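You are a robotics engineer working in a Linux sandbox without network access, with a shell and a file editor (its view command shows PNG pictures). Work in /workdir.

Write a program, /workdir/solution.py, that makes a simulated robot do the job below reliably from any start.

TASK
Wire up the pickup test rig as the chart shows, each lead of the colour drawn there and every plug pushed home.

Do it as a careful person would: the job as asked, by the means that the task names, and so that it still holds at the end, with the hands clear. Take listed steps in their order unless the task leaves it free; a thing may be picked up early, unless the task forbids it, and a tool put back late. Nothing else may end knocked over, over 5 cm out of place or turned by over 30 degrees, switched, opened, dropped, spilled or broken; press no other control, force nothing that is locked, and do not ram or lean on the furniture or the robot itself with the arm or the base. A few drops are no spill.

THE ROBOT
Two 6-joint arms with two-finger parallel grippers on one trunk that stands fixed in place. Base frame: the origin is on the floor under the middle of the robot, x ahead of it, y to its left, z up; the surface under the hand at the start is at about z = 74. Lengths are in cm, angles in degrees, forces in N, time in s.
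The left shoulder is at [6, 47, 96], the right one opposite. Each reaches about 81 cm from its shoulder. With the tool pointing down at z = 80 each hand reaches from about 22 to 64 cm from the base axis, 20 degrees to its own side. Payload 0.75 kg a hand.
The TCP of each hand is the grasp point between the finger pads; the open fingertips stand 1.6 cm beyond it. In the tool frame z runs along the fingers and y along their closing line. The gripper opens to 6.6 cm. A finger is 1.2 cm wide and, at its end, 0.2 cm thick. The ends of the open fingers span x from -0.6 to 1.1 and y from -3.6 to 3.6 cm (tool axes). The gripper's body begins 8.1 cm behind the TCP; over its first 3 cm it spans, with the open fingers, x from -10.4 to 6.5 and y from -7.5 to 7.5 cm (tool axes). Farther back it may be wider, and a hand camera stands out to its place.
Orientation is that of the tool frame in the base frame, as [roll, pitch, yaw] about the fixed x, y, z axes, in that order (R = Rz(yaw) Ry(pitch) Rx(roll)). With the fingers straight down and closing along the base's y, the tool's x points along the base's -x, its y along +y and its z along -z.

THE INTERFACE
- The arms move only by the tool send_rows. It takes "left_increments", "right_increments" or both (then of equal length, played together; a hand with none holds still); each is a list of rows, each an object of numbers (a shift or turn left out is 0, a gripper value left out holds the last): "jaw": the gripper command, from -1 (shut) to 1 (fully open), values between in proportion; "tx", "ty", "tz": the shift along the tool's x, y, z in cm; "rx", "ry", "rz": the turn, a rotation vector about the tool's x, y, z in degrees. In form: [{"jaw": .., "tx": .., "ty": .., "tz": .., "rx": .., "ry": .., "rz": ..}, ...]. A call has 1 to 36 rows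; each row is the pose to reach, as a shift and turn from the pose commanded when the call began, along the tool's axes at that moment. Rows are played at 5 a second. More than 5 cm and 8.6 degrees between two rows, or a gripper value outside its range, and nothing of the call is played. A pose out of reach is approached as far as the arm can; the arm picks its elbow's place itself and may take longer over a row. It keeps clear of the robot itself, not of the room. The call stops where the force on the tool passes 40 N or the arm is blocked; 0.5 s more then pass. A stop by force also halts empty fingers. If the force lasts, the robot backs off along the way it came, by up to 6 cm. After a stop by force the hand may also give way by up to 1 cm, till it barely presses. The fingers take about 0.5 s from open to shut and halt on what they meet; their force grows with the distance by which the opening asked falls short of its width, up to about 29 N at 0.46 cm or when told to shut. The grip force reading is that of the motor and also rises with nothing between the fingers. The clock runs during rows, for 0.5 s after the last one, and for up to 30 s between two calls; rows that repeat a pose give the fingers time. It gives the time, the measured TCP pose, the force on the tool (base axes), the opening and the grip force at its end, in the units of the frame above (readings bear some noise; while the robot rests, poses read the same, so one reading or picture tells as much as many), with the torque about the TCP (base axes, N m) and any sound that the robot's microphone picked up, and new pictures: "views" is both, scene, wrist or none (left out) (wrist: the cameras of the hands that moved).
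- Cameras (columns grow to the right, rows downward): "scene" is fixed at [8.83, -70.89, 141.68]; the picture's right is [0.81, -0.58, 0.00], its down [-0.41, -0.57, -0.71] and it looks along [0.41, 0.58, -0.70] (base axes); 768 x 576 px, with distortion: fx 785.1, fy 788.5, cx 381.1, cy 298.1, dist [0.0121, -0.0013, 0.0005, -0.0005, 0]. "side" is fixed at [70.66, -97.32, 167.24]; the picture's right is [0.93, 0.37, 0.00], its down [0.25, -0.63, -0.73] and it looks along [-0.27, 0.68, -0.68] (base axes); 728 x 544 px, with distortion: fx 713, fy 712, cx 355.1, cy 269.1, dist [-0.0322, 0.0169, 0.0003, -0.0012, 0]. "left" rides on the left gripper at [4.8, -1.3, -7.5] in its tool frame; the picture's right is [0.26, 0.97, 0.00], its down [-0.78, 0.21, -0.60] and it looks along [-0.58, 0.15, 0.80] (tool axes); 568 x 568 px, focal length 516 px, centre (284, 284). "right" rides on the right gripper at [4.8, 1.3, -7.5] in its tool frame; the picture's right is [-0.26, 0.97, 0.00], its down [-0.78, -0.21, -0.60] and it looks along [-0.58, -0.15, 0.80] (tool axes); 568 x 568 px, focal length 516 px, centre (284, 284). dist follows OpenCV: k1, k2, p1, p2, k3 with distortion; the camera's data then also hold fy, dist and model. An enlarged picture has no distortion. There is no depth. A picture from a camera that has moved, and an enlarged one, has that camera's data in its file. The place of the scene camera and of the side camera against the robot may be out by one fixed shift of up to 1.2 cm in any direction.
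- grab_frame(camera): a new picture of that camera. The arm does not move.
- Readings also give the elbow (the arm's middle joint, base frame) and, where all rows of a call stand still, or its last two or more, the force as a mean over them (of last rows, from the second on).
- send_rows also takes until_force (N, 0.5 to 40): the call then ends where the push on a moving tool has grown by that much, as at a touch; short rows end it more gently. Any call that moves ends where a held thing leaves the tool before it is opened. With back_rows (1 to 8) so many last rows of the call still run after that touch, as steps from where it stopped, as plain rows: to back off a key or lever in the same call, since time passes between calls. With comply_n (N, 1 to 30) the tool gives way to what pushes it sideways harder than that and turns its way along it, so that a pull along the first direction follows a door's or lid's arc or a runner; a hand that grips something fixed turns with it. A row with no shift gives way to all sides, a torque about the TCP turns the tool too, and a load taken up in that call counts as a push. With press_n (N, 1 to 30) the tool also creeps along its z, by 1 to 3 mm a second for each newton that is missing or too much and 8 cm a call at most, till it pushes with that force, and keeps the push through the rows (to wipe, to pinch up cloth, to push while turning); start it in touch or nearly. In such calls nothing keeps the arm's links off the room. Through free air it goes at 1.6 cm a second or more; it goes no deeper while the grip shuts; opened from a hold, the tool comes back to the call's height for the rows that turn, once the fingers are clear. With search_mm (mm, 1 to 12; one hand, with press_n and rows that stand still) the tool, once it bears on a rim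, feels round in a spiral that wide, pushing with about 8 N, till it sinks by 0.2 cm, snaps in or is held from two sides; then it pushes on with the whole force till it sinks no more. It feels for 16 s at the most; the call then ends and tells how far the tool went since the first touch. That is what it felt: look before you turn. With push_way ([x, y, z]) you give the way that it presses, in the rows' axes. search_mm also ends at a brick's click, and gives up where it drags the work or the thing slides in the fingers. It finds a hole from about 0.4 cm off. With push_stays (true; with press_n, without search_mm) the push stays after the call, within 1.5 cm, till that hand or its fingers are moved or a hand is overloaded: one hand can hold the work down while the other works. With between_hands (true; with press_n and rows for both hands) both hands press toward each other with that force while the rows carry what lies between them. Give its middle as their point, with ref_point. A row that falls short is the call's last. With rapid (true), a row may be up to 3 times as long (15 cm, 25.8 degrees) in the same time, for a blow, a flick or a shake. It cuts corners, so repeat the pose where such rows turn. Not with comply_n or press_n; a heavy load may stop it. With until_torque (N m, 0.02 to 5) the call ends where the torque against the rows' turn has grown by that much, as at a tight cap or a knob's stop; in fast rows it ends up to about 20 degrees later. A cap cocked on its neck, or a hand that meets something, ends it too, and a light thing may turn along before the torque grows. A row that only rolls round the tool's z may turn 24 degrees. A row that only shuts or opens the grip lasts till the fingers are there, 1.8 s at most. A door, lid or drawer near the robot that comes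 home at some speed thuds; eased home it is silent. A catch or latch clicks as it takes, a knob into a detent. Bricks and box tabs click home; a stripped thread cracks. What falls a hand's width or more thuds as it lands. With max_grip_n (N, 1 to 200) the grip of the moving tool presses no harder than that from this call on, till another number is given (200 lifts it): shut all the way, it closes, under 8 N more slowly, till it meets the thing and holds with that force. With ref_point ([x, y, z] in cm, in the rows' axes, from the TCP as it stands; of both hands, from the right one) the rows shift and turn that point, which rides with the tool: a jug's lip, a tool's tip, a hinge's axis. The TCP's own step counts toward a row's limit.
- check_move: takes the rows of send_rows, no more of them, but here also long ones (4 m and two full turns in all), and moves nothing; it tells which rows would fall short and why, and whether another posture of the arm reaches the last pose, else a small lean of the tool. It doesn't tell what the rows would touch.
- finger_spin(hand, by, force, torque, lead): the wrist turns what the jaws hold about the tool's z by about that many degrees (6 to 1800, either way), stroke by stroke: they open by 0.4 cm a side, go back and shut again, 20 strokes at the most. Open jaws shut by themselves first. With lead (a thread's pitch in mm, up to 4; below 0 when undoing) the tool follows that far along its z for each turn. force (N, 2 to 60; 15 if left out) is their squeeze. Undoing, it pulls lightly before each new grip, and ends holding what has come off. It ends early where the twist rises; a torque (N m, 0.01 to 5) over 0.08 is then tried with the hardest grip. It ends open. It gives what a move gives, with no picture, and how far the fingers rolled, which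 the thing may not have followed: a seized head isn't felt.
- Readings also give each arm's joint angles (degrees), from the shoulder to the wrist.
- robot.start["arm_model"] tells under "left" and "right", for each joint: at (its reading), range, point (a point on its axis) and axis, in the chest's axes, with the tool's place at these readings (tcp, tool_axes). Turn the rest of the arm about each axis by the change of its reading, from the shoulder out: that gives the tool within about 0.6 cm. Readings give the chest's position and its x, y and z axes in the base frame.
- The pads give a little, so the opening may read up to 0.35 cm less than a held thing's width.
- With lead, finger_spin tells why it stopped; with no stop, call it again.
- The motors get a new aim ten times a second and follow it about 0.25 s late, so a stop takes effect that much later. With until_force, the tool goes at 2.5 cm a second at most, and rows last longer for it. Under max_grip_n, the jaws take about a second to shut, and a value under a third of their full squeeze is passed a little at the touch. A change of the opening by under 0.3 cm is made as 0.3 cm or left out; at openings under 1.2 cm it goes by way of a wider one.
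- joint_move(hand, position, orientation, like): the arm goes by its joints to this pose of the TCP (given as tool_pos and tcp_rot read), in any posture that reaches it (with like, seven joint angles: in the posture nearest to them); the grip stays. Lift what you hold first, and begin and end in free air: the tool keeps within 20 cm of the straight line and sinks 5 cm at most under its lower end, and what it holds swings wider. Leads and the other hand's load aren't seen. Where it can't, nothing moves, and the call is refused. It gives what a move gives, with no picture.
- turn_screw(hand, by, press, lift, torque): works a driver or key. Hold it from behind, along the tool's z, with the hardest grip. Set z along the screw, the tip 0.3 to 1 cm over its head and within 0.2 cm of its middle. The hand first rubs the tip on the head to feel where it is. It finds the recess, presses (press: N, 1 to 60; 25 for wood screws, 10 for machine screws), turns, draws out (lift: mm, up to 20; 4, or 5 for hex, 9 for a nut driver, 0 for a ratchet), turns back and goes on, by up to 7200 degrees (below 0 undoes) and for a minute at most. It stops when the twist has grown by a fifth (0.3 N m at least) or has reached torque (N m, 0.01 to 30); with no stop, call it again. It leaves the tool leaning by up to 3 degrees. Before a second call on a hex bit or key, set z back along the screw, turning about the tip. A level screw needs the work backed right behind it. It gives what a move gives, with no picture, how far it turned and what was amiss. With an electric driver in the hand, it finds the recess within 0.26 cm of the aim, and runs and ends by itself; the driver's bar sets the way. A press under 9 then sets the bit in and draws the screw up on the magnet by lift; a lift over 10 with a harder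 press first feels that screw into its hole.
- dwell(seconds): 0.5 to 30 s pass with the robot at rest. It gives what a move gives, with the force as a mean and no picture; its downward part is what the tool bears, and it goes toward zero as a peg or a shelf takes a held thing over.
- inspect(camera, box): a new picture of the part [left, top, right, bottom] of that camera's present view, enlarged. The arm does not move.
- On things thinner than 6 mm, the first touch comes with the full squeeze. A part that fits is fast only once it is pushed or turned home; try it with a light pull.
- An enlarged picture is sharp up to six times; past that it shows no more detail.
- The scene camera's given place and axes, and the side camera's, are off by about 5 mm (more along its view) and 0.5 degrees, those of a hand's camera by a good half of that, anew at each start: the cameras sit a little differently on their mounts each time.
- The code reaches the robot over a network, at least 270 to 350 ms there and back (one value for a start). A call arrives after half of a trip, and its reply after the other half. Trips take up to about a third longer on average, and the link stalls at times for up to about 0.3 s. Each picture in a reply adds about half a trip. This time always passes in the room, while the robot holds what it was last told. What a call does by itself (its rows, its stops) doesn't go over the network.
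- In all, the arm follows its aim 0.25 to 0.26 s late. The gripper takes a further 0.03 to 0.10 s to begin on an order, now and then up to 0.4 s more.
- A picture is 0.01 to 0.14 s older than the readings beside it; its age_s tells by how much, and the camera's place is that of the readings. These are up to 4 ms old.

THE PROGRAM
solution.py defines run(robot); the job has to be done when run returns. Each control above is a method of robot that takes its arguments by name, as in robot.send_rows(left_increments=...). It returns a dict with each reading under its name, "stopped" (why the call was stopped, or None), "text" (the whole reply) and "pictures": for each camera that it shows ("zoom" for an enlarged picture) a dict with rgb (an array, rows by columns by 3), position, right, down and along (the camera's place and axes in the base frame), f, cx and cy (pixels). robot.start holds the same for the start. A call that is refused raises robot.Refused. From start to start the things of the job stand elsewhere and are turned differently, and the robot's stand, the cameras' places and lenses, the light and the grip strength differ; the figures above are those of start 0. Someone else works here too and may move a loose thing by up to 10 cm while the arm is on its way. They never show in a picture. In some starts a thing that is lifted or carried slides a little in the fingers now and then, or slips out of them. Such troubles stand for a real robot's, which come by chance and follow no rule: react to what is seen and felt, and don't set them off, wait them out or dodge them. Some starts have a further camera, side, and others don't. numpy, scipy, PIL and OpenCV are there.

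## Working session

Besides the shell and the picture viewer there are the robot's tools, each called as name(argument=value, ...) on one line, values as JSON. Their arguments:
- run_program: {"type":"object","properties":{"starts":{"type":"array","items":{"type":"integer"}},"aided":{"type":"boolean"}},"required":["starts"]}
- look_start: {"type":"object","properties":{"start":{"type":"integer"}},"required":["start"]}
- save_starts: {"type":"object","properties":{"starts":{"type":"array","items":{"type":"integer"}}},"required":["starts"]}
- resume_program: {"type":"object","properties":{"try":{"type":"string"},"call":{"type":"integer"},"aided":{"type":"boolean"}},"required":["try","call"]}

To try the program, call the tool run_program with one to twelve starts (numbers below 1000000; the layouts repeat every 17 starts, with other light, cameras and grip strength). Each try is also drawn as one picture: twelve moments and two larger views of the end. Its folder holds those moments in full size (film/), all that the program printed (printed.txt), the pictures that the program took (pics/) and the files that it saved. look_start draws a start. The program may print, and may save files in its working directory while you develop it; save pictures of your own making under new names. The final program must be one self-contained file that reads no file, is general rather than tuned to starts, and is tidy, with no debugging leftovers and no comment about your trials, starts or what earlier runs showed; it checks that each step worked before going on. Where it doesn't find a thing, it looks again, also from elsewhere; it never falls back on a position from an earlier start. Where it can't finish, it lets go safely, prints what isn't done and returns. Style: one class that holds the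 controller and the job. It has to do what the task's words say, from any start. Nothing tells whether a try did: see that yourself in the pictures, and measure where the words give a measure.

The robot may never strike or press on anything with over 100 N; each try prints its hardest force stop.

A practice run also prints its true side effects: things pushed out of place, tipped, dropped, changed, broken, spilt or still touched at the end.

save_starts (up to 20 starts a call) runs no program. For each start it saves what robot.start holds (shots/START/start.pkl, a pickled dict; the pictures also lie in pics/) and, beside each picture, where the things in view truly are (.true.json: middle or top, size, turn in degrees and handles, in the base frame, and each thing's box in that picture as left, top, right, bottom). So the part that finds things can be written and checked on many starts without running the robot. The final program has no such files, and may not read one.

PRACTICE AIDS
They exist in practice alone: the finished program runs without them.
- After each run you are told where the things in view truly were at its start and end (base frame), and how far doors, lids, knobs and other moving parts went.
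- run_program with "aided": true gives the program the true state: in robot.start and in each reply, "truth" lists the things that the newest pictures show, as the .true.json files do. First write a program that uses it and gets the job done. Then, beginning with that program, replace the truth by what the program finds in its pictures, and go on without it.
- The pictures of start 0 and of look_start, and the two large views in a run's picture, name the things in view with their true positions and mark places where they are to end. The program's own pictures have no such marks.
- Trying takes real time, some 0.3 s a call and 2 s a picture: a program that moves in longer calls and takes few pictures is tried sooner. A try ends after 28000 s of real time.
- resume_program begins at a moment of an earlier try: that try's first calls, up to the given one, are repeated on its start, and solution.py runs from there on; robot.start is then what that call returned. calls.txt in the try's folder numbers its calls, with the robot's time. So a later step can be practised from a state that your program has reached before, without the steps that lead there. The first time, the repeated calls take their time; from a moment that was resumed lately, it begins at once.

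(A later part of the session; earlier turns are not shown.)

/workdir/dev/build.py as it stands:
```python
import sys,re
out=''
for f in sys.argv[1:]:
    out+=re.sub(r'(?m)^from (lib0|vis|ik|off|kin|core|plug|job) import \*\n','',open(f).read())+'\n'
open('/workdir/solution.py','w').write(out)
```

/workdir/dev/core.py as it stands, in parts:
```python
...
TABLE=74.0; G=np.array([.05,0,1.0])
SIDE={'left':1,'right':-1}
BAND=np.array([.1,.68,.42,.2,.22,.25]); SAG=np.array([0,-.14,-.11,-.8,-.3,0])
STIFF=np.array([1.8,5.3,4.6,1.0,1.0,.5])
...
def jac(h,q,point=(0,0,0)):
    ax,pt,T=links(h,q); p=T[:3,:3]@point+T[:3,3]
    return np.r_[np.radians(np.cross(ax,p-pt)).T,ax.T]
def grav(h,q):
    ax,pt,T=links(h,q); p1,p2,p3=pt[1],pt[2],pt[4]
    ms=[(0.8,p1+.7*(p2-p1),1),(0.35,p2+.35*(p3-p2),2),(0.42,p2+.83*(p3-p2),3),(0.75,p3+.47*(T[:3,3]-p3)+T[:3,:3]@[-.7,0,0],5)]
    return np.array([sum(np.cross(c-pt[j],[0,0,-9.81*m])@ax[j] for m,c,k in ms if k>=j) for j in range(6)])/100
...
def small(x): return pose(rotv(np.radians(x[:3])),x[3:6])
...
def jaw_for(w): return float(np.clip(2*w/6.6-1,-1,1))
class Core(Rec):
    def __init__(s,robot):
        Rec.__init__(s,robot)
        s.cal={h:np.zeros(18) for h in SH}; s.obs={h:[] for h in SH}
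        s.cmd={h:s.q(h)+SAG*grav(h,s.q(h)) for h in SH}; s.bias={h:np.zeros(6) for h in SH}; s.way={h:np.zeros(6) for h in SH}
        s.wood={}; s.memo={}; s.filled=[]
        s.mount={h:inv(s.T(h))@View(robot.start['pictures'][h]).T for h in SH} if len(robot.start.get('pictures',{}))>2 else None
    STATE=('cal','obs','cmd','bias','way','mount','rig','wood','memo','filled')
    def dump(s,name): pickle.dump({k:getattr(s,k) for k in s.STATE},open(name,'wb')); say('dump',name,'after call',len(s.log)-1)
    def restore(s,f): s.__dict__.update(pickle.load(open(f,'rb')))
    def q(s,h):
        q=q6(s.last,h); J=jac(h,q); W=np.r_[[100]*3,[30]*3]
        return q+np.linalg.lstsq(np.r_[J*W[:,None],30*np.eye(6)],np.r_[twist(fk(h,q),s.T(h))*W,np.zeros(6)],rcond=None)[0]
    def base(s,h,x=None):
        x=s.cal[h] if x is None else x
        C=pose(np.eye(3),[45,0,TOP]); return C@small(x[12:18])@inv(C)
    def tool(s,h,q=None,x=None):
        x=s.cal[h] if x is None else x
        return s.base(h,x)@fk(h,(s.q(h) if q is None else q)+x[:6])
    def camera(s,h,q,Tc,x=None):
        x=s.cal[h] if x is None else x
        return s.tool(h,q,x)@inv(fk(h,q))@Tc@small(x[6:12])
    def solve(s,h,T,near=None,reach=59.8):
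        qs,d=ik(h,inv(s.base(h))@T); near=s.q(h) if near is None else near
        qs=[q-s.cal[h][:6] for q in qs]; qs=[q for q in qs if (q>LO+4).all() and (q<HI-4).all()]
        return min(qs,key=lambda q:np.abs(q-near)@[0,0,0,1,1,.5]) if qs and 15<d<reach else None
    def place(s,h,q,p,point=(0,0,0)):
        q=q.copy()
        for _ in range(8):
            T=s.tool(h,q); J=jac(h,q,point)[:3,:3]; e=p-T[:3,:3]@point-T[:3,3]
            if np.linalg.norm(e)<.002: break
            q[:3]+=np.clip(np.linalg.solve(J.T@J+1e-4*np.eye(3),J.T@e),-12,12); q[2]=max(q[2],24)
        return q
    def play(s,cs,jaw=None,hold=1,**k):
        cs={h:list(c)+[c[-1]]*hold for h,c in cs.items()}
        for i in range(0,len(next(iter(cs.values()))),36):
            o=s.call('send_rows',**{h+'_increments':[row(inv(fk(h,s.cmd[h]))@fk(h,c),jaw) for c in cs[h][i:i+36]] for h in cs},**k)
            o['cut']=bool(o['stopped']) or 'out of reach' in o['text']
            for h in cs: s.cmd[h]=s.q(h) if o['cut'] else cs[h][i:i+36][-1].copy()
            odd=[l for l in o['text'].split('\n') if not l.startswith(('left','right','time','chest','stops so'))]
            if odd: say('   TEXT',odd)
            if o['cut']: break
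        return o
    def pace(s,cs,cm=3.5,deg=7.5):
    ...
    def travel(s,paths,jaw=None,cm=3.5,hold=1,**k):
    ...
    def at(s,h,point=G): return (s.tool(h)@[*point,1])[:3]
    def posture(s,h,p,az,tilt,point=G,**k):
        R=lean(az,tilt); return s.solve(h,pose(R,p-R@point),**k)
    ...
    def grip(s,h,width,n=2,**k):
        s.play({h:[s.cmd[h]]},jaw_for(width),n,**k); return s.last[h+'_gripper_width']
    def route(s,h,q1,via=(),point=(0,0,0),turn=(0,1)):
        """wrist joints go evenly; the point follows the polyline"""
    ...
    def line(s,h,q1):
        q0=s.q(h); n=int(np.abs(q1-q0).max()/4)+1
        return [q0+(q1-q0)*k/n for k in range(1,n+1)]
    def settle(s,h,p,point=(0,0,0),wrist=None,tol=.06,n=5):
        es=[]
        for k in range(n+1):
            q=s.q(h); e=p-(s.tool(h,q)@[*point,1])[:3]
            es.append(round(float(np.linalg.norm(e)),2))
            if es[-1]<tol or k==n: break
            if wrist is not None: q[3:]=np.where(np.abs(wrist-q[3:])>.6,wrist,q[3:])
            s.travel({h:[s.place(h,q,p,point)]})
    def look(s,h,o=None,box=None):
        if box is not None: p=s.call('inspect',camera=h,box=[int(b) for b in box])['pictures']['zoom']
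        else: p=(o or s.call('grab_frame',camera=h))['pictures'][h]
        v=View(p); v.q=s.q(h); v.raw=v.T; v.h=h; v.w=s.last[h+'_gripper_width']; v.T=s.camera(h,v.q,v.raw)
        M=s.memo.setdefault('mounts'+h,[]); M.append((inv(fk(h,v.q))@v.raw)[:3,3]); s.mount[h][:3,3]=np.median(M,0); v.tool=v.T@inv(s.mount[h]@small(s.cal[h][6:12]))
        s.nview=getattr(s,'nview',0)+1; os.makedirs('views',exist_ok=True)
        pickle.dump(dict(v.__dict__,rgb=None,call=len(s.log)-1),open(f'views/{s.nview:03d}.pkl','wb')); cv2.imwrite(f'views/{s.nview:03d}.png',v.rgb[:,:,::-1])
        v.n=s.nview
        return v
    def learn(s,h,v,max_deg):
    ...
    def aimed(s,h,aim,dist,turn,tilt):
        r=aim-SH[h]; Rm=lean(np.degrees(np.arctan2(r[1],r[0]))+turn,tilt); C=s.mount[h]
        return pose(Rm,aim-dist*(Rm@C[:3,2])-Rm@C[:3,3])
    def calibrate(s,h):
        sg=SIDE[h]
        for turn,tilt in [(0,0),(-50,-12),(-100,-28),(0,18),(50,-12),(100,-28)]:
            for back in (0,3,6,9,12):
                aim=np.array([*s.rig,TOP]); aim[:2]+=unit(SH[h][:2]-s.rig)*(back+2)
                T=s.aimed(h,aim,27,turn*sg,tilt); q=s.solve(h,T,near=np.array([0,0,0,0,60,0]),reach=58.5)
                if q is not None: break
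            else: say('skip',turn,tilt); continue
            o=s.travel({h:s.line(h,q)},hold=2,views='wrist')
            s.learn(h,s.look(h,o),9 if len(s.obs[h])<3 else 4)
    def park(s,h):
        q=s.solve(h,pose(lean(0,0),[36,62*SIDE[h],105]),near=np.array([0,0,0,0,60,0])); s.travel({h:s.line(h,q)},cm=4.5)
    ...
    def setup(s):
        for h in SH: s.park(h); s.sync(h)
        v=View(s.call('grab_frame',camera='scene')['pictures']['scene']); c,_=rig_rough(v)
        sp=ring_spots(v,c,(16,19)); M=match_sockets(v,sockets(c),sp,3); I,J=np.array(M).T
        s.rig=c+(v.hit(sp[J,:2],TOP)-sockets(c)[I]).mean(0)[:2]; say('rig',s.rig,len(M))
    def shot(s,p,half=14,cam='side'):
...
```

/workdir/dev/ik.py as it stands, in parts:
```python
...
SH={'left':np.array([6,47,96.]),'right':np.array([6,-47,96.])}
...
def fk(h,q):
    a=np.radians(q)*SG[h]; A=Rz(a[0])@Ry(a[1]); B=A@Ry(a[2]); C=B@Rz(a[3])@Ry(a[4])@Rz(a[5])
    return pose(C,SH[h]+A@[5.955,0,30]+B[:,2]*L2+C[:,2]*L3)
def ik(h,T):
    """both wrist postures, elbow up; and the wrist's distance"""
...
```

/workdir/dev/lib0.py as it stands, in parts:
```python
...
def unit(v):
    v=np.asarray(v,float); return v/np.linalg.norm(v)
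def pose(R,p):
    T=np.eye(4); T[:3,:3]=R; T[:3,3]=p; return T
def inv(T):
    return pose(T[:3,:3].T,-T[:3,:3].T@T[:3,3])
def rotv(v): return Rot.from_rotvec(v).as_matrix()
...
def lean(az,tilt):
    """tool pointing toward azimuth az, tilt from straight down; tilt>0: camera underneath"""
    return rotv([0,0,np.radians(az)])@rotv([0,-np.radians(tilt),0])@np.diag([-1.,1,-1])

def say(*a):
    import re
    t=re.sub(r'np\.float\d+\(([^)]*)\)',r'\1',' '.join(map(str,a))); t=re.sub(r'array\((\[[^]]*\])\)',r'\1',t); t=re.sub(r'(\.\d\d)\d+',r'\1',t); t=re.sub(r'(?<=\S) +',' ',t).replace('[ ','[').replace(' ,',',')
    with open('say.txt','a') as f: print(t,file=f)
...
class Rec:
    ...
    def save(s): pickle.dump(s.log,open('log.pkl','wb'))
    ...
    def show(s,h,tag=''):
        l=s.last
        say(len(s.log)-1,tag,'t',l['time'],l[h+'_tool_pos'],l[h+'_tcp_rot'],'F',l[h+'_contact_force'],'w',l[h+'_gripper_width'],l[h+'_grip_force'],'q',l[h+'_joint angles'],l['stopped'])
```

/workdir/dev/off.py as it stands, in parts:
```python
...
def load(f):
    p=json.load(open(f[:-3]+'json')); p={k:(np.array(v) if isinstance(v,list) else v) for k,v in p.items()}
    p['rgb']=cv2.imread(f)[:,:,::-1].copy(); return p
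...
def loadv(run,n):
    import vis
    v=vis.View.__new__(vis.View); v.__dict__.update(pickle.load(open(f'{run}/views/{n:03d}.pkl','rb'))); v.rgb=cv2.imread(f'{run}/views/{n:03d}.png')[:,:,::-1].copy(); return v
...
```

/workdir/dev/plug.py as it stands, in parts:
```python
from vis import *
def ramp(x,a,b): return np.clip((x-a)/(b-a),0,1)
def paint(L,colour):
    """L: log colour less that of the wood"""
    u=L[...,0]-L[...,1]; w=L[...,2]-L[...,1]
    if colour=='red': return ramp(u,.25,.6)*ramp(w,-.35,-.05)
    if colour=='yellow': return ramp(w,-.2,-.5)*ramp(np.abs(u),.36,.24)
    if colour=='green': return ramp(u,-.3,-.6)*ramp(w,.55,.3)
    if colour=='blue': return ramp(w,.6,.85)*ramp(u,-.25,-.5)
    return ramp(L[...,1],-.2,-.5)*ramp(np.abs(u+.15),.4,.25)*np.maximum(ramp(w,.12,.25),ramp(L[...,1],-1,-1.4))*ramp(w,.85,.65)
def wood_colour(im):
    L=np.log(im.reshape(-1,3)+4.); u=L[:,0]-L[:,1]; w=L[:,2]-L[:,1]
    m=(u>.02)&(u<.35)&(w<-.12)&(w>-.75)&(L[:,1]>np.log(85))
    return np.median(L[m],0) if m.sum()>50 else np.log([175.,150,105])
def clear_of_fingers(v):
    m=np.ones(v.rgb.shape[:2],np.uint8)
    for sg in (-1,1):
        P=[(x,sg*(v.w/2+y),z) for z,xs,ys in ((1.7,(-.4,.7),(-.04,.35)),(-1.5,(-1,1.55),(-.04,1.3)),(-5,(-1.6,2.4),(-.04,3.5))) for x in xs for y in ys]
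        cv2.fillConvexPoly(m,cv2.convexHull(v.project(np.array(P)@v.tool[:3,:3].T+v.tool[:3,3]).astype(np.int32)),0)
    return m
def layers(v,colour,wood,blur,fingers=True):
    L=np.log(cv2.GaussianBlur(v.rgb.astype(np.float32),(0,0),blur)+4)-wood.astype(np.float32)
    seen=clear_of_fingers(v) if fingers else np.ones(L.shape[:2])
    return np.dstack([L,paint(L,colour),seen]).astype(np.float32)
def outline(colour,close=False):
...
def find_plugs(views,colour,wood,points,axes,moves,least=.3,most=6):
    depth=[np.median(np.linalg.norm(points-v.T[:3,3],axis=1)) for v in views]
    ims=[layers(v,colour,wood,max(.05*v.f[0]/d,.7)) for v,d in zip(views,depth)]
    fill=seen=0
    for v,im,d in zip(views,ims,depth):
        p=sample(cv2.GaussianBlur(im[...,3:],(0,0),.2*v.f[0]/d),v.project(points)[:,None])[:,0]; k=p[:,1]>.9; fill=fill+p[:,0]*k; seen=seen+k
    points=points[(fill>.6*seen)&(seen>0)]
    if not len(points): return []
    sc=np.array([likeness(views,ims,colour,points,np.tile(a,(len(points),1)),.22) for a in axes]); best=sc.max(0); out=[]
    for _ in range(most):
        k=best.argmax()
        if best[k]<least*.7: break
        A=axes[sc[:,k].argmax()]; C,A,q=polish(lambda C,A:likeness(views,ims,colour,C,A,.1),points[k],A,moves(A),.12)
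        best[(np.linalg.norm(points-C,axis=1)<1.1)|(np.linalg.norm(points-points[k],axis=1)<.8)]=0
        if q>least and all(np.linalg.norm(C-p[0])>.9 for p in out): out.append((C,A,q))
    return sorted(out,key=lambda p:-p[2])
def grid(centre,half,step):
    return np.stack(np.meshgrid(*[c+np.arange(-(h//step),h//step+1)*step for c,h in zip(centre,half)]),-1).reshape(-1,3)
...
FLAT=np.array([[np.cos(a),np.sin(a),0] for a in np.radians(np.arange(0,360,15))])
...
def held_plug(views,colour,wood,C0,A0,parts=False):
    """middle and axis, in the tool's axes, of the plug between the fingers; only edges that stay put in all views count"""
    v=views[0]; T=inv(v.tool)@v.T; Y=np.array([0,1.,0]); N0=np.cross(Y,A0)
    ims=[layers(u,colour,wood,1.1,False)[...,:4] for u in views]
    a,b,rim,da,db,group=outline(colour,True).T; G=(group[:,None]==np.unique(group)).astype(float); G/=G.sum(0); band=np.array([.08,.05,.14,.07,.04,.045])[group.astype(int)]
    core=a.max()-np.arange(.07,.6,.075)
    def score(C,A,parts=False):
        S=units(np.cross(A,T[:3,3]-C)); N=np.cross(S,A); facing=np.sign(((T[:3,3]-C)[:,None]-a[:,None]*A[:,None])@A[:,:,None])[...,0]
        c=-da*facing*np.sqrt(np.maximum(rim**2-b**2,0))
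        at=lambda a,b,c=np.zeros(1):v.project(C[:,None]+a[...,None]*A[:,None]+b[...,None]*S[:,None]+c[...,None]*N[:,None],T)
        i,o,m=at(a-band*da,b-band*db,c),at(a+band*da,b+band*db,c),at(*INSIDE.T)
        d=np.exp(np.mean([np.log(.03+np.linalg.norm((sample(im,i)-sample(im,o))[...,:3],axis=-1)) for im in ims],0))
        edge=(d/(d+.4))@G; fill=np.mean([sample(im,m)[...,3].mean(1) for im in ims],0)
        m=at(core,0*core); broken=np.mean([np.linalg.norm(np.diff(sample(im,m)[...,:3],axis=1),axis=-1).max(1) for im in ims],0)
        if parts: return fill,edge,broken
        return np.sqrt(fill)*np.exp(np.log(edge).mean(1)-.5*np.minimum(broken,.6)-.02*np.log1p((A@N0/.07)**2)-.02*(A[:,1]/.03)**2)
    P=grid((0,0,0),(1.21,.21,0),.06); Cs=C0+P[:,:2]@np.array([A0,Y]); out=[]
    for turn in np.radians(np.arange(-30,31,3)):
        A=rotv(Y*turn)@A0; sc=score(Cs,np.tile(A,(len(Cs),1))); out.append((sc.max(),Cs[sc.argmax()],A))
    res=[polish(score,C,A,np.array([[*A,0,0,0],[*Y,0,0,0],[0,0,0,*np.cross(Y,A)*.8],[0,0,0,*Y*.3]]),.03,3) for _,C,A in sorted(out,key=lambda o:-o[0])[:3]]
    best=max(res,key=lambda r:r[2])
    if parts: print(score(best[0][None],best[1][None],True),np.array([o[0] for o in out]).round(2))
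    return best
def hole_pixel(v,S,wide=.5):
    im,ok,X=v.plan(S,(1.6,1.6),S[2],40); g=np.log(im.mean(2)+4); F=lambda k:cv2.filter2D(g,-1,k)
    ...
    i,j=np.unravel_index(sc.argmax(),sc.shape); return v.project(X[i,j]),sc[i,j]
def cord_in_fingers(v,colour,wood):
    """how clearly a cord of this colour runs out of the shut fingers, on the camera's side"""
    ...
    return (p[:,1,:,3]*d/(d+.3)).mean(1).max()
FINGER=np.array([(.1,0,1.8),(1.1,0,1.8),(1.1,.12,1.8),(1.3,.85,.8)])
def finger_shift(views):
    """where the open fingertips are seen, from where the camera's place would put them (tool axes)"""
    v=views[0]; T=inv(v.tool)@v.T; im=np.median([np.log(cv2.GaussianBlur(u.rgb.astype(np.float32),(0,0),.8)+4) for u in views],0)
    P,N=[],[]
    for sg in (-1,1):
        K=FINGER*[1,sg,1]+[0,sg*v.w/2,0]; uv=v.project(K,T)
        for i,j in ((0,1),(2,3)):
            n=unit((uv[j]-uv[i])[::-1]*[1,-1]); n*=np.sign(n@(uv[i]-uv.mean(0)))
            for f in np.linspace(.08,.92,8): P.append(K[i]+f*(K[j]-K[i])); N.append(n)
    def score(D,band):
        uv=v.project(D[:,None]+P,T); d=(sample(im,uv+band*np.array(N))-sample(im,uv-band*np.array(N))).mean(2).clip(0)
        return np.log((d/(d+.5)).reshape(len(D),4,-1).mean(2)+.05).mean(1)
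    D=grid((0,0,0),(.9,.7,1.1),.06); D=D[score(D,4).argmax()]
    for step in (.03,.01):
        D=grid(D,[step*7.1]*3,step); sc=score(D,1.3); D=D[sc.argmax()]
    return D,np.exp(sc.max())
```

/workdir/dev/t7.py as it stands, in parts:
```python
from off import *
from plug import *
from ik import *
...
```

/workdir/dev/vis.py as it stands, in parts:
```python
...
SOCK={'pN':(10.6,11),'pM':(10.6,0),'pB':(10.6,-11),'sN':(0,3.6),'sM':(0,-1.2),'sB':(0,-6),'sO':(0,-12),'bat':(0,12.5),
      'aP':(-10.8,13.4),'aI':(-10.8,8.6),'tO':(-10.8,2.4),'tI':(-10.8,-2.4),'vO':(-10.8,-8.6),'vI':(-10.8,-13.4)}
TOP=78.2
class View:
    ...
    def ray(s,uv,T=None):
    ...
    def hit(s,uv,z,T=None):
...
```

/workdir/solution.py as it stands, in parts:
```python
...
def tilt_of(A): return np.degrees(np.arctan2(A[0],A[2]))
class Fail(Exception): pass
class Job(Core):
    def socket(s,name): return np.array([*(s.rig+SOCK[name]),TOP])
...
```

```bash
cd /workdir/dev; mkdir -p old; cp job.py old/job1.py; cp core.py old/core1.py; cp plug.py old/plug1.py
python3 - <<'E'
import re
p=open('plug.py').read()
p=p.replace("FINGER=np.array([(.1,0,1.8),(1.1,0,1.8),(1.1,.12,1.8),(1.3,.85,.8)])","FINGER=np.array([(-.2,0,1.6),(.8,0,1.6),(.8,.12,1.6),(1,.85,.6)])")
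p=p.replace("D=grid((0,0,0),(.9,.7,1.1),.06)","D=grid((0,0,0),(.7,.5,.9),.06)")
p=p.replace("""def layers(v,colour,wood,blur,fingers=True):
    L=np.log(cv2.GaussianBlur(v.rgb.astype(np.float32),(0,0),blur)+4)-wood.astype(np.float32)
    seen=clear_of_fingers(v) if fingers else np.ones(L.shape[:2])
    return np.dstack([L,paint(L,colour),seen]).astype(np.float32)""","""def layers(v,colour,wood,blur,fingers=True,gloss=0):
    L=np.log(cv2.GaussianBlur(v.rgb.astype(np.float32),(0,0),blur)+4)-wood.astype(np.float32)
    seen=clear_of_fingers(v) if fingers else np.ones(L.shape[:2]); m=paint(L,colour)
    if gloss: m=cv2.morphologyEx((m*seen).astype(np.float32),cv2.MORPH_CLOSE,cv2.getStructuringElement(cv2.MORPH_ELLIPSE,(int(gloss)|1,)*2))
    return np.dstack([L,m,seen]).astype(np.float32)""")
p=p.replace("ims=[layers(v,colour,wood,max(.05*v.f[0]/d,.7)) for v,d in zip(views,depth)]","ims=[layers(v,colour,wood,max(.05*v.f[0]/d,.7),gloss=.8*v.f[0]/d) for v,d in zip(views,depth)]")
p=p.replace("ims=[layers(u,colour,wood,1.1,False)[...,:4] for u in views]","ims=[layers(u,colour,wood,1.1,False,35)[...,:4] for u in views]")
p=p.replace("((1.7,(-.4,.7),(-.04,.35)),","((1.65,(-.3,.88),(-.04,.3)),")
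open('plug.py','w').write(p)
c=open('core.py').read()
c=c.replace("s.wood={}; s.memo={}; s.filled=[]","s.wood={}; s.memo={}; s.filled=[]; s.tips={h:np.zeros(3) for h in SH}; s.snapped=False")
c=c.replace("'memo','filled')","'memo','filled','tips')")
c=c.replace("""    def tool(s,h,q=None,x=None):
        x=s.cal[h] if x is None else x
        return s.base(h,x)@fk(h,(s.q(h) if q is None else q)+x[:6])""","""    def tool(s,h,q=None):
        return s.base(h)@fk(h,(s.q(h) if q is None else q)+s.cal[h][:6])@pose(np.eye(3),s.tips[h])""")
c=c.replace("return s.tool(h,q,x)@inv(fk(h,q))@Tc@small(x[6:12])","return s.base(h,x)@fk(h,q+x[:6])@inv(fk(h,q))@Tc@small(x[6:12])")
c=c.replace("qs,d=ik(h,inv(s.base(h))@T)","qs,d=ik(h,inv(s.base(h))@T@pose(np.eye(3),-s.tips[h]))")
c=c.replace("v.tool=v.T@inv(s.mount[h]@small(s.cal[h][6:12]))","v.tool=v.T@inv(s.mount[h]@small(s.cal[h][6:12]))@pose(np.eye(3),s.tips[h])")
c=c.replace("""            if o['cut']: break
        return o""","""            s.snapped|='snap' in o['text']
            if o['stopped']: raise Fail(o['stopped'])
            if o['cut']: break
        return o""")
c=c.replace("class Core(Rec):","class Fail(Exception): pass\nclass Core(Rec):")
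c=c.replace("""        sg=SIDE[h]
        for turn""","""        sg=SIDE[h]; vs=[]
        for turn""")
c=c.replace("""            s.learn(h,s.look(h,o),9 if len(s.obs[h])<3 else 4)
""","""            vs.append(s.look(h,o)); s.learn(h,vs[-1],9 if len(s.obs[h])<3 else 4)
        D,sc=finger_shift(s.survey(h,(0,))+vs); s.tips[h]=D; say('tips',h,D,sc)
""")
c=c.replace("from vis import *","from plug import *")
open('core.py','w').write(c)
E
cat > job.py <<'E'
from core import *
UP=np.array([0,0,1.]); OTHER={'left':'right','right':'left'}; TILT=50
AXIS=np.array([np.sin(np.radians(TILT)),0,np.cos(np.radians(TILT))]); G_TABLE=np.array([.15,0,1.25]); G_CORD=np.array([.2,0,.2]); CORNER=np.array([.75,0,1.55])
NEUTRAL=np.array([0,0,0,0,60,0])
WIRING=[('yellow','pM','sM','left'),('blue','sN','pN','left'),('green','sB','pB','right'),('black','tO','aI','left'),('black','tI','vO','right'),('black','sO','vI','right'),('red','bat','aP','left')]
HAND=np.array([(x,sg*y,z) for xs,y,zs in (((-3,3),7.6,(-8.1,-11.1)),((-10.4,-7,6.5),2.3,(-8.1,-12)),((-1.5,2),4.2,(-4.5,)),((-3.5,3.5),3.5,(-15,-20))) for x in xs for z in zs for sg in (-1,1)])
def heading(az): return np.array([np.cos(np.radians(az)),np.sin(np.radians(az)),0])
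def azimuth(d): return np.degrees(np.arctan2(d[1],d[0]))
def grasp_frame(A,y,axis=AXIS):
    """tool orientation that has the plug's axis A along `axis` and closes along y"""
    y=unit(y-A*(y@A)); axis=unit(axis*[1,0,1]); return np.c_[A,y,np.cross(A,y)]@np.c_[axis,[0,1,0],np.cross(axis,[0,1,0])].T
def pin_length(colour): return 1.0 if colour=='red' else 1.4
def tilt_of(A): return np.degrees(np.arctan2(A[0],A[2]))
class Job(Core):
    def socket(s,name): return np.array([*(s.rig+SOCK[name]),TOP])
    def room(s,R,p,point=G):
        """how far the hand's body stays from the robot's platform, the rig and the chart"""
        x,y,z=(p+(HAND-point)@R.T).T; dx,dy=x-s.rig[0],np.abs(y-s.rig[1])
        platform=np.maximum(x-17,z-83.3); rig=np.max([np.abs(dx)-15.5,dy-18,z-79],0); chart=np.max([(16+(z-TABLE)/2-dx)*.9,dy-21,z-102],0)
        return min(platform.min(),rig.min(),chart.min())
    def survey(s,h,dxs=(-13,0,13),dy=27):
        vs=[]
        for dx in dxs:
            aim=np.array([s.rig[0]+dx,s.rig[1]+SIDE[h]*dy,TABLE])
            for tilt in (-25,-15,-5,5,15):
                q=s.solve(h,s.aimed(h,aim,34,0,tilt),near=NEUTRAL,reach=58.5)
                if q is not None: vs.append(s.look(h,s.travel({h:s.line(h,q)},jaw=1,hold=2,views='wrist'))); break
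        if h not in s.wood: s.wood[h]=wood_colour(np.array([v.rgb for v in vs]))
        return vs
    def joints(s,h,R,p,point=G,**k): return s.solve(h,pose(R,p-R@point),**k)
    def within(s,h,R,p,point):
        """p, drawn toward the shoulder till the hand reaches it"""
        while s.joints(h,R,p,point,reach=59) is None and np.linalg.norm((p-SH[h])[:2])>50: p=p-unit((p-SH[h])*[1,1,0])*.5
        return p
    def path(s,h,R,p,point=G,via=(),near=None,turn=(0,1)):
        q=s.joints(h,R,p,point,near=near)
        if q is None: raise Fail(f'out of reach {h} {p}')
        return s.route(h,q,via,point,turn)
    def goto(s,h,R,p,point=G,via=(),near=None,turn=(0,1),**k): return s.travel({h:s.path(h,R,p,point,via,near,turn)},**k)
    def nudge(s,h,d,**k): return s.travel({h:s.route(h,s.place(h,s.q(h),s.at(h)+d,G),[],G)},**k)
    def holds(s,h): return .8<s.last[h+'_gripper_width']<1.5 and s.last[h+'_grip_force']>8
    def holding(s,h):
        if not s.holds(h): raise Fail(f'no plug in the {h} hand: '+str(s.last[h+'_gripper_width']))
    def pinches(s,h,colour,o=None):
        if s.last[h+'_gripper_width']>.8: return False
        v=s.look(h,o); sc=cord_in_fingers(v,colour,s.wood[h]); say('  cord',v.n,sc,s.last[h+'_gripper_width']); return sc>.55
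    def pick_frame(s,h,C,A):
        """the hand may come askew, since the shutting fingers turn the plug, and roll a little round the plug"""
        for cost,skew,roll in sorted((abs(k)/10+abs(r)/3.5,k,r) for k in range(-35,36,5) for r in range(-20,21,5)):
            B=rotv(UP*np.radians(skew))@A; R=grasp_frame(B,rotv(B*np.radians(roll))@np.cross(B,UP))
            if s.room(R,C,G_TABLE)>1.2 and all(s.joints(h,R,C+UP*z,G_TABLE,reach=59.3) is not None for z in (0,6)): return cost,R,(skew,roll)
        return 99,None,None
    def pick(s,h,colour,C,A):
        for k,lift in enumerate((6,2.5)):
            _,R,how=s.pick_frame(h,C,A)
            if R is None: raise Fail('plug out of reach')
            s.goto(h,R,C+UP*lift,G_TABLE,[] if k else [C+UP*16],None if k else NEUTRAL,(0,1 if k else .7),jaw=jaw_for(3.0+abs(how[0])/50),hold=2); v=s.look(h)
            P=find_plugs([v],colour,s.wood[h],grid(C,(1.7,1.7,0),.2),FLAT[FLAT@A>.7],flat_moves,.4); say('  pick view',v.n,how,[(p[0]-C,round(p[1]@A,2),round(p[2],2)) for p in P[:2]])
            if not P: raise Fail('plug gone')
            C,A,_=P[0]
        aim=C-A*.1
        s.settle(h,aim+UP*1,G_TABLE,None,.1,2); s.settle(h,aim-UP*.15,G_TABLE,None,.15,1); s.grip(h,0)
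        T=inv(s.tool(h)); A=unit(np.cross(UP,s.tool(h)[:3,1])); s.held=((T@[*C,1])[:3]*[1,0,1],unit(T[:3,:3]@A*[1,0,1])); s.show(h,'closed'); say('  held',s.held[0],tilt_of(s.held[1]))
        s.holding(h); s.nudge(h,UP*8,cm=2.5); s.holding(h)
    def from_table(s,N,colour):
        sg=SIDE[N]
        for dy in (27,37,20):
            vs=s.survey(N,dy=dy); points=grid([s.rig[0]+2,s.rig[1]+33*sg,74.6],(29,15,0),.3)
            P=find_plugs(vs,colour,s.wood[N],points[points[:,0]>20.5],FLAT,flat_moves,.5); say(' ',[(p[0][:2],round(azimuth(p[1])),round(p[2],2)) for p in P])
            if P: break
        else: raise Fail('no plug')
        C,A,_=min(P,key=lambda p:s.pick_frame(N,*p[:2])[0]-15*p[2]); s.pick(N,colour,C,A)
    def hanging(s,h,colour,guess,azs,half,back):
        vs=[]
        for az in azs:
            R=lean(az,TILT); vs.append(s.look(h,s.goto(h,R,s.within(h,R,guess-back*heading(az),G),jaw=1,hold=3,views='wrist')))
        P=find_plugs(vs,colour,s.wood[h],grid(guess,half,.3),[-UP],free_moves,.45)
        say('  hanging',[v.n for v in vs],[(p[0]-guess,p[1],round(p[2],2)) for p in P[:2]])
        if not P: raise Fail('no hanging plug')
        return P[0][:2]
    def hand_cord(s,N,colour):
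        F=OTHER[N]; sg=SIDE[N]; H=np.array([s.rig[0]-7,5*sg,0]); p=s.at(N); p[2]=0; aF=70*sg; RF=lean(aF,70)
        s.goto(N,lean(-70*sg,TILT),H+UP*121,via=[p+UP*max(100,s.at(N)[2]),[min(p[0],s.rig[0]+6),p[1],117]]); s.holding(N)
        B,A=s.hanging(F,colour,H+heading(-70*sg)*4+UP*99,(55*sg,75*sg),(6,6,6),12); p=B-A*4+UP*3.4
        s.goto(F,RF,p-heading(aF)*4,G_CORD,jaw=1)
        s.goto(F,RF,p,G_CORD,cm=2); s.grip(F,0); s.dangle=B-s.at(F,G_CORD)
        o=s.goto(F,RF,p-heading(aF)*7+UP*8,G_CORD,via=[p-heading(aF)*6],views='wrist',hold=2)
        if not s.pinches(F,colour,o): raise Fail('no cord')
    def take_hanging(s,N,colour,p):
        """the other hand holds the cord at p; take the plug that hangs under it"""
        F=OTHER[N]; sg=SIDE[N]; aF=70*sg; RF=lean(aF,70); aN=-70*sg
        p=s.within(F,RF,p,G_CORD); s.goto(F,RF,p,G_CORD)
        B,A=s.hanging(N,colour,p+s.dangle,(-40*sg,-80*sg),(4,4,3),8)
        R=grasp_frame(A,heading(aN+90)); aim=B-A*.1
        s.goto(N,R,aim-heading(aN)*3.5,jaw=jaw_for(3.6))
        s.goto(N,R,aim,cm=1.5); s.settle(N,aim,G,None,.15,2)
        T=inv(s.tool(N)); s.held=((T@[*B,1])[:3]*[1,0,1],unit(T[:3,:3]@A*[1,0,1])); s.grip(N,0); s.show(N,'took'); s.holding(N)
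        s.grip(F,3); p=s.at(F,G_CORD); s.goto(F,RF,p-heading(aF)*16+UP*8,G_CORD,via=[p-heading(aF)*6])
    def approach(s,h,name):
        S=s.socket(name); best=(-99,None)
        for az in azimuth(S-SH[h])+np.arange(-60,61,5):
            qs=[s.posture(h,S+UP*z,az,TILT,near=NEUTRAL,reach=59.6) for z in (1.3,8)]
            if any(q is None for q in qs) or s.room(lean(az,TILT),S+UP*1.3)<.5: continue
            room=2
            for other in s.filled:
                d=s.socket(other)-S; back,across=-d@heading(az),abs(d@heading(az+90))
                if -2<back<16: room=min(room,across-min(2.2+.25*back,4.4))
            score=10*room+min(min(abs(q[4]) for q in qs),30)/3-abs(az+55*SIDE[h])/20
            if score>best[0]: best=(score,az,room,qs[0])
        say('  approach',name,best); return best[1]
    def upright(s,az): return grasp_frame(-UP,heading(az+90),s.held[1])
    def give(s,h,q,tip):
        """joint offsets, for each newton, that make the tip push straight down"""
        return jac(h,q,tip)[:3].T@-UP*np.degrees(1)/100/STIFF
    def stroke(s,h,p,tip,wrist,force=2):
        """up, and down again onto p, so that the three big joints all slide"""
        q=s.place(h,np.r_[s.q(h)[:3],wrist[0]],p,tip); q1=s.place(h,q,p+UP*1.2,tip); q3=s.place(h,q,p-UP*.6,tip); way=np.sign(q-q1); way[0]=1; way[3:]=0
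        off=np.r_[(SAG*grav(h,q)+s.bias[h]+way*BAND)[:3],wrist[1]-wrist[0]]
        q2=q1-way*[.9,2.4,2.2,0,0,0]; mix=lambda a,b,fs:[a+(b-a)*f+off for f in fs]; q4=q3+s.give(h,q,tip)*force
        rise=[(s.cmd[h]+q1+off)/2+(q1-q)*.7,q1+off+(q1-q)*.7]
        s.play({h:rise+mix(q1,q2,(1,1))+mix(q2,q1,(.35,.7,1))+mix(q1,q,(.33,.66,1))+mix(q,q3,(.5,1))+mix(q3,q4,(.5,1))},hold=1); s.way[h][:3]=way[:3]
        return s.at(h,tip)
    def enter(s,h,name,colour,az):
        S=s.socket(name); pin=pin_length(colour)
        for again in range(2):
            C,A=s.held; tip=C+A*(1.3+pin); R=s.upright(az)
            vs=[s.look(h,s.goto(h,R,S+UP*z,tip,cm=2.5,hold=2,views='wrist')) for z in (4.4,2.7,1.2)][::-1]; v=vs[0]; s.holding(h)
            C,A,sc=held_plug(vs,colour,s.wood[h],C,A); say('  in hand',v.n,C,'was',s.held[0],'tilt',tilt_of(A),tilt_of(s.held[1]),np.degrees(A[1]),sc); tip=C+A*(1.3+pin)
            turned=abs(tilt_of(A)-tilt_of(s.held[1])); s.held=C,A
            if turned<5: break
        seen=inv(v.T)@v.tool@[*tip,1]
        uv,sc=hole_pixel(v,S); o,d=v.T[:3,3],unit(v.ray(uv)); S1=o+d*((S-o)@d) if sc>.5 else S; say('  hole',S1-S,sc,'lean',s.tool(h)[:3,:3]@A)
        wrist=s.q(h)[3:],s.cmd[h][3:].copy(); along=unit(d*[1,1,0]); across=np.cross(UP,along)
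        aim=S1+across*.9*SIDE[h]; P=s.stroke(h,aim,tip,wrist); v=s.look(h); shift=(aim-P)*[.7,.7,0]; Pv=(v.T@seen)[:3]
        uv,sc=hole_pixel(v,S1); H=P+v.hit(uv,Pv[2])-Pv; s.loc=loc=lambda e:np.array([e@along,e@across,e[2]]); say('  ref',v.n,'stroke err',loc(aim-P),'hole',loc(H-S1),sc)
        cells=grid((0,0,0),(.8,.5,0),.04); odds=(1+(cells[:,0]/.2)**2+(cells[:,1]/.1)**2)**-2.5; cells=H+cells[:,:1]*along+cells[:,1:2]*across
        near=np.exp(-.5*(np.linalg.norm(cells[:,None]-cells,axis=2)/.12)**2)
        for k in range(10):
            aim=cells[(near@odds).argmax()]; P=s.stroke(h,aim+shift,tip,wrist); say('  try',loc(aim-H)[:2],'got',loc(P-H)); s.holding(h)
            if P[2]<H[2]-.17: break
            if k%3==2: s.look(h)
            odds*=1-.85*np.exp(-(np.linalg.norm((cells-P)[:,:2],axis=1)/.11)**4); shift=shift+(aim-P)*[1,1,0]*max(.3,1/(k+2))
        else: raise Fail('no entry')
        return np.r_[P[:2],H[2]],tip
    def bear(s,h,q,tip,force):
        """hold posture q and push down with this force"""
        now=s.q(h); way=np.where(np.abs(q-now)>.1,np.sign(q-now),0)
        c=q+SAG*grav(h,q)+s.bias[h]+way*BAND+s.give(h,q,tip)*force; s.way[h]=way; n=max(3,int(np.abs(c-s.cmd[h]).sum()/6)+1)
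        return s.play({h:[s.cmd[h]+(c-s.cmd[h])*(k+1)/n for k in range(n)]},hold=1)
    def push(s,h,H,tip,steps):
        R0=s.tool(h)[:3,:3]
        for rock,ahead,f in steps:
            q=s.joints(h,R0@rotv([0,np.radians(rock),0]),np.r_[H[:2],s.at(h,tip)[2]-ahead],tip,reach=59.98)
            if q is None: continue
            s.bear(h,q,tip,f); say('   push',rock,f,s.loc(s.at(h,tip)-H),s.last[h+'_contact_force'],s.last[h+'_gripper_width'])
            if s.snapped: break
        s.bear(h,s.q(h),tip,0)
    def push_shoulder(s,h,H,colour):
        """take the plug by its sleeve, so that the fingertips bear on the end of its body"""
        s.grip(h,2); top=H+UP*(2.6+.65); s.settle(h,top+UP*.8,CORNER,None,.1,2); s.settle(h,top+UP*.2,CORNER,None,.1,2); s.grip(h,0); s.show(h,'sleeve'); s.look(h)
        s.push(h,H,CORNER,((0,.5,8),(0,.2,17),(0,.2,23),(3,.2,20),(-3,.2,20),(0,.2,27))); s.look(h)
    def insert(s,h,name,colour,az):
        H,tip=s.enter(h,name,colour,az); s.snapped=False; s.filled.append(name)
        s.push(h,H,tip,((0,.45,7),(0,.2,15),(0,.2,19),(4,.3,14),(-4,.3,14))[:s.npush])
        if not s.snapped: s.look(h); s.push_shoulder(h,H,colour)
        if not s.snapped: say('NO SNAP',name)
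        s.grip(h,2.2); s.nudge(h,UP*4-heading(az)*4,cm=2)
    npush=5
    def first_end(s,N,colour,name):
        F=OTHER[N]; sg=SIDE[N]; S=s.socket(name); RF=lean(70*sg,70); p=s.within(F,RF,S+heading(-105*sg)*9+UP*19,G_CORD); az=s.approach(N,name)
        s.travel({N:s.path(N,s.upright(az),S+UP*7,G,[S+UP*24]),F:s.path(F,RF,p,G_CORD,[p+UP*10])})
        if not s.pinches(F,colour): raise Fail('cord lost')
        s.insert(N,name,colour,az)
        s.goto(N,lean(az,TILT),S+UP*13-heading(az)*10)
    def second_end(s,N,colour,name):
        az=s.approach(N,name); S=s.socket(name)
        s.goto(N,s.upright(az),S+UP*7,via=[S+UP*12]); s.insert(N,name,colour,az)
        s.goto(N,lean(az,TILT),S+UP*28-heading(az)*12,via=[S+UP*12-heading(az)*10])
    def withdraw(s,h):
        s.grip(h,4); p=s.at(h)
        if p[2]<105: s.nudge(h,UP*(106-p[2])-unit((p-SH[h])*[1,1,0])*min(8,np.linalg.norm((p-SH[h])[:2])-30))
        s.park(h)
    def wire(s,colour,a,b,N):
        F=OTHER[N]; sg=SIDE[N]
        if a not in s.filled:
            if not s.holds(N):
                if s.pinches(F,colour): s.withdraw(N); s.take_hanging(N,colour,np.array([s.rig[0]-7,0,118]))
                else: s.from_table(N,colour)
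            elif s.last[F+'_gripper_width']<.8: s.withdraw(F)
            s.hand_cord(N,colour); s.first_end(N,colour,a)
        if not s.holds(N):
            if not s.pinches(F,colour): raise Fail('loose end')
            s.take_hanging(N,colour,s.socket(a)+[-7,0,20])
        s.second_end(N,colour,b)
    def work(s,wiring=WIRING):
        for colour,a,b,N in wiring:
            if b in s.filled: continue
            say('==',colour,a,b,N,'t',s.last['time']); s.dump(f'before_{a}.pkl')
            for attempt in range(4):
                try: s.wire(colour,a,b,N); break
                except Fail as e:
                    say('FAIL',e,'call',len(s.log)-1,'t',s.last['time'],s.last['left_gripper_width'],s.last['right_gripper_width']); s.dump(f'fail_{len(s.log)-1}.pkl'); s.look(N); s.look(OTHER[N]); s.shot(s.socket(a)+UP*8,28)
                    if b in s.filled or 'loose end' in str(e): break
                    if not s.holds(N): s.grip(N,3); s.nudge(N,UP*max(2,95-s.at(N)[2]))
            if b not in s.filled or attempt:
                for h in SH: s.withdraw(h)
            s.shot(np.array([*s.rig,84]),22); s.save()
        for h in SH: s.withdraw(h)
        say('filled',len(s.filled),s.filled,s.last['time'])
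E
cat > e19.py <<'E'
def run(robot):
    s=Job(robot); s.setup()
    for h in SH: s.calibrate(h); s.park(h)
    s.npush=3
    s.work([WIRING[k] for k in (1,2,3,6)])
E
cat > t1.py <<'E'
from off import *
from job import *
run='../runs/026_start3'
st=pickle.load(open(run+'/before_sO.pkl','rb'))
for n,col,C in ((16,'yellow',(52.33,34.94)),(22,'blue',(59.95,31.61)),(72,'black',(38.85,-15.41))):
    v=loadv(run,n); print(find_plugs([v],col,st['wood'][v.h],grid([*C,74.6],(1.7,1.7,0),.2),FLAT,flat_moves,.3))
for run,lst in (('../runs/026_start3',(((13,14,15),'blue'),((69,70,71),'black'))),('../runs/026_start0',(((66,67,68),'black'),))):
  st=pickle.load(open(run+'/before_tO.pkl','rb'))
  for ns,col in lst:
    vs=[loadv(run,n) for n in ns]; h=vs[0].h; points=grid([st['rig'][0]+2,st['rig'][1]+33*SIDE[h],74.6],(29,15,0),.3); t=time.process_time()
    print([(p[0][:2],round(azimuth(p[1])),round(p[2],2)) for p in find_plugs(vs,col,st['wood'][h],points[points[:,0]>20.5],FLAT,flat_moves,.4)],time.process_time()-t)
E
python3 t1.py; python3 build.py lib0.py ik.py vis.py plug.py core.py job.py e19.py
```

```text
[(array([52.315, 34.925, 74.6  ]), array([-0.027, -1.   ,  0.   ]), np.float64(0.5797158126729118))]
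[(array([60.01 , 31.595, 74.6  ]), array([-0.027, -1.   ,  0.   ]), np.float64(0.5823311035413343))]
[(array([ 38.82, -15.15,  74.6 ]), array([-0.027,  1.   ,  0.   ]), np.float64(0.6494608800570701)), (array([ 38.945, -16.29 ,  74.6  ]), array([ 0.171, -0.985,  0.   ]), np.float64(0.3379354164448605))]
[(array([59.973, 31.599]), -90, np.float64(0.62)), (array([55.983, 31.614]), -90, np.float64(0.6))] 1.2757018159999998
[(array([ 38.883, -15.381]), 91, np.float64(0.65)), (array([ 34.878, -15.426]), 91, np.float64(0.64)), (array([ 51.618, -12.576]), 137, np.float64(0.6)), (array([ 49.878, -15.276]), 159, np.float64(0.53)), (array([ 24.618, -14.196]), 76, np.float64(0.46)), (array([ 24.453, -15.456]), -67, np.float64(0.45))] 2.159305216
[(array([22.065, 16.569]), -88, np.float64(0.72)), (array([26.07 , 16.734]), -88, np.float64(0.7))] 1.3289795739999999
```

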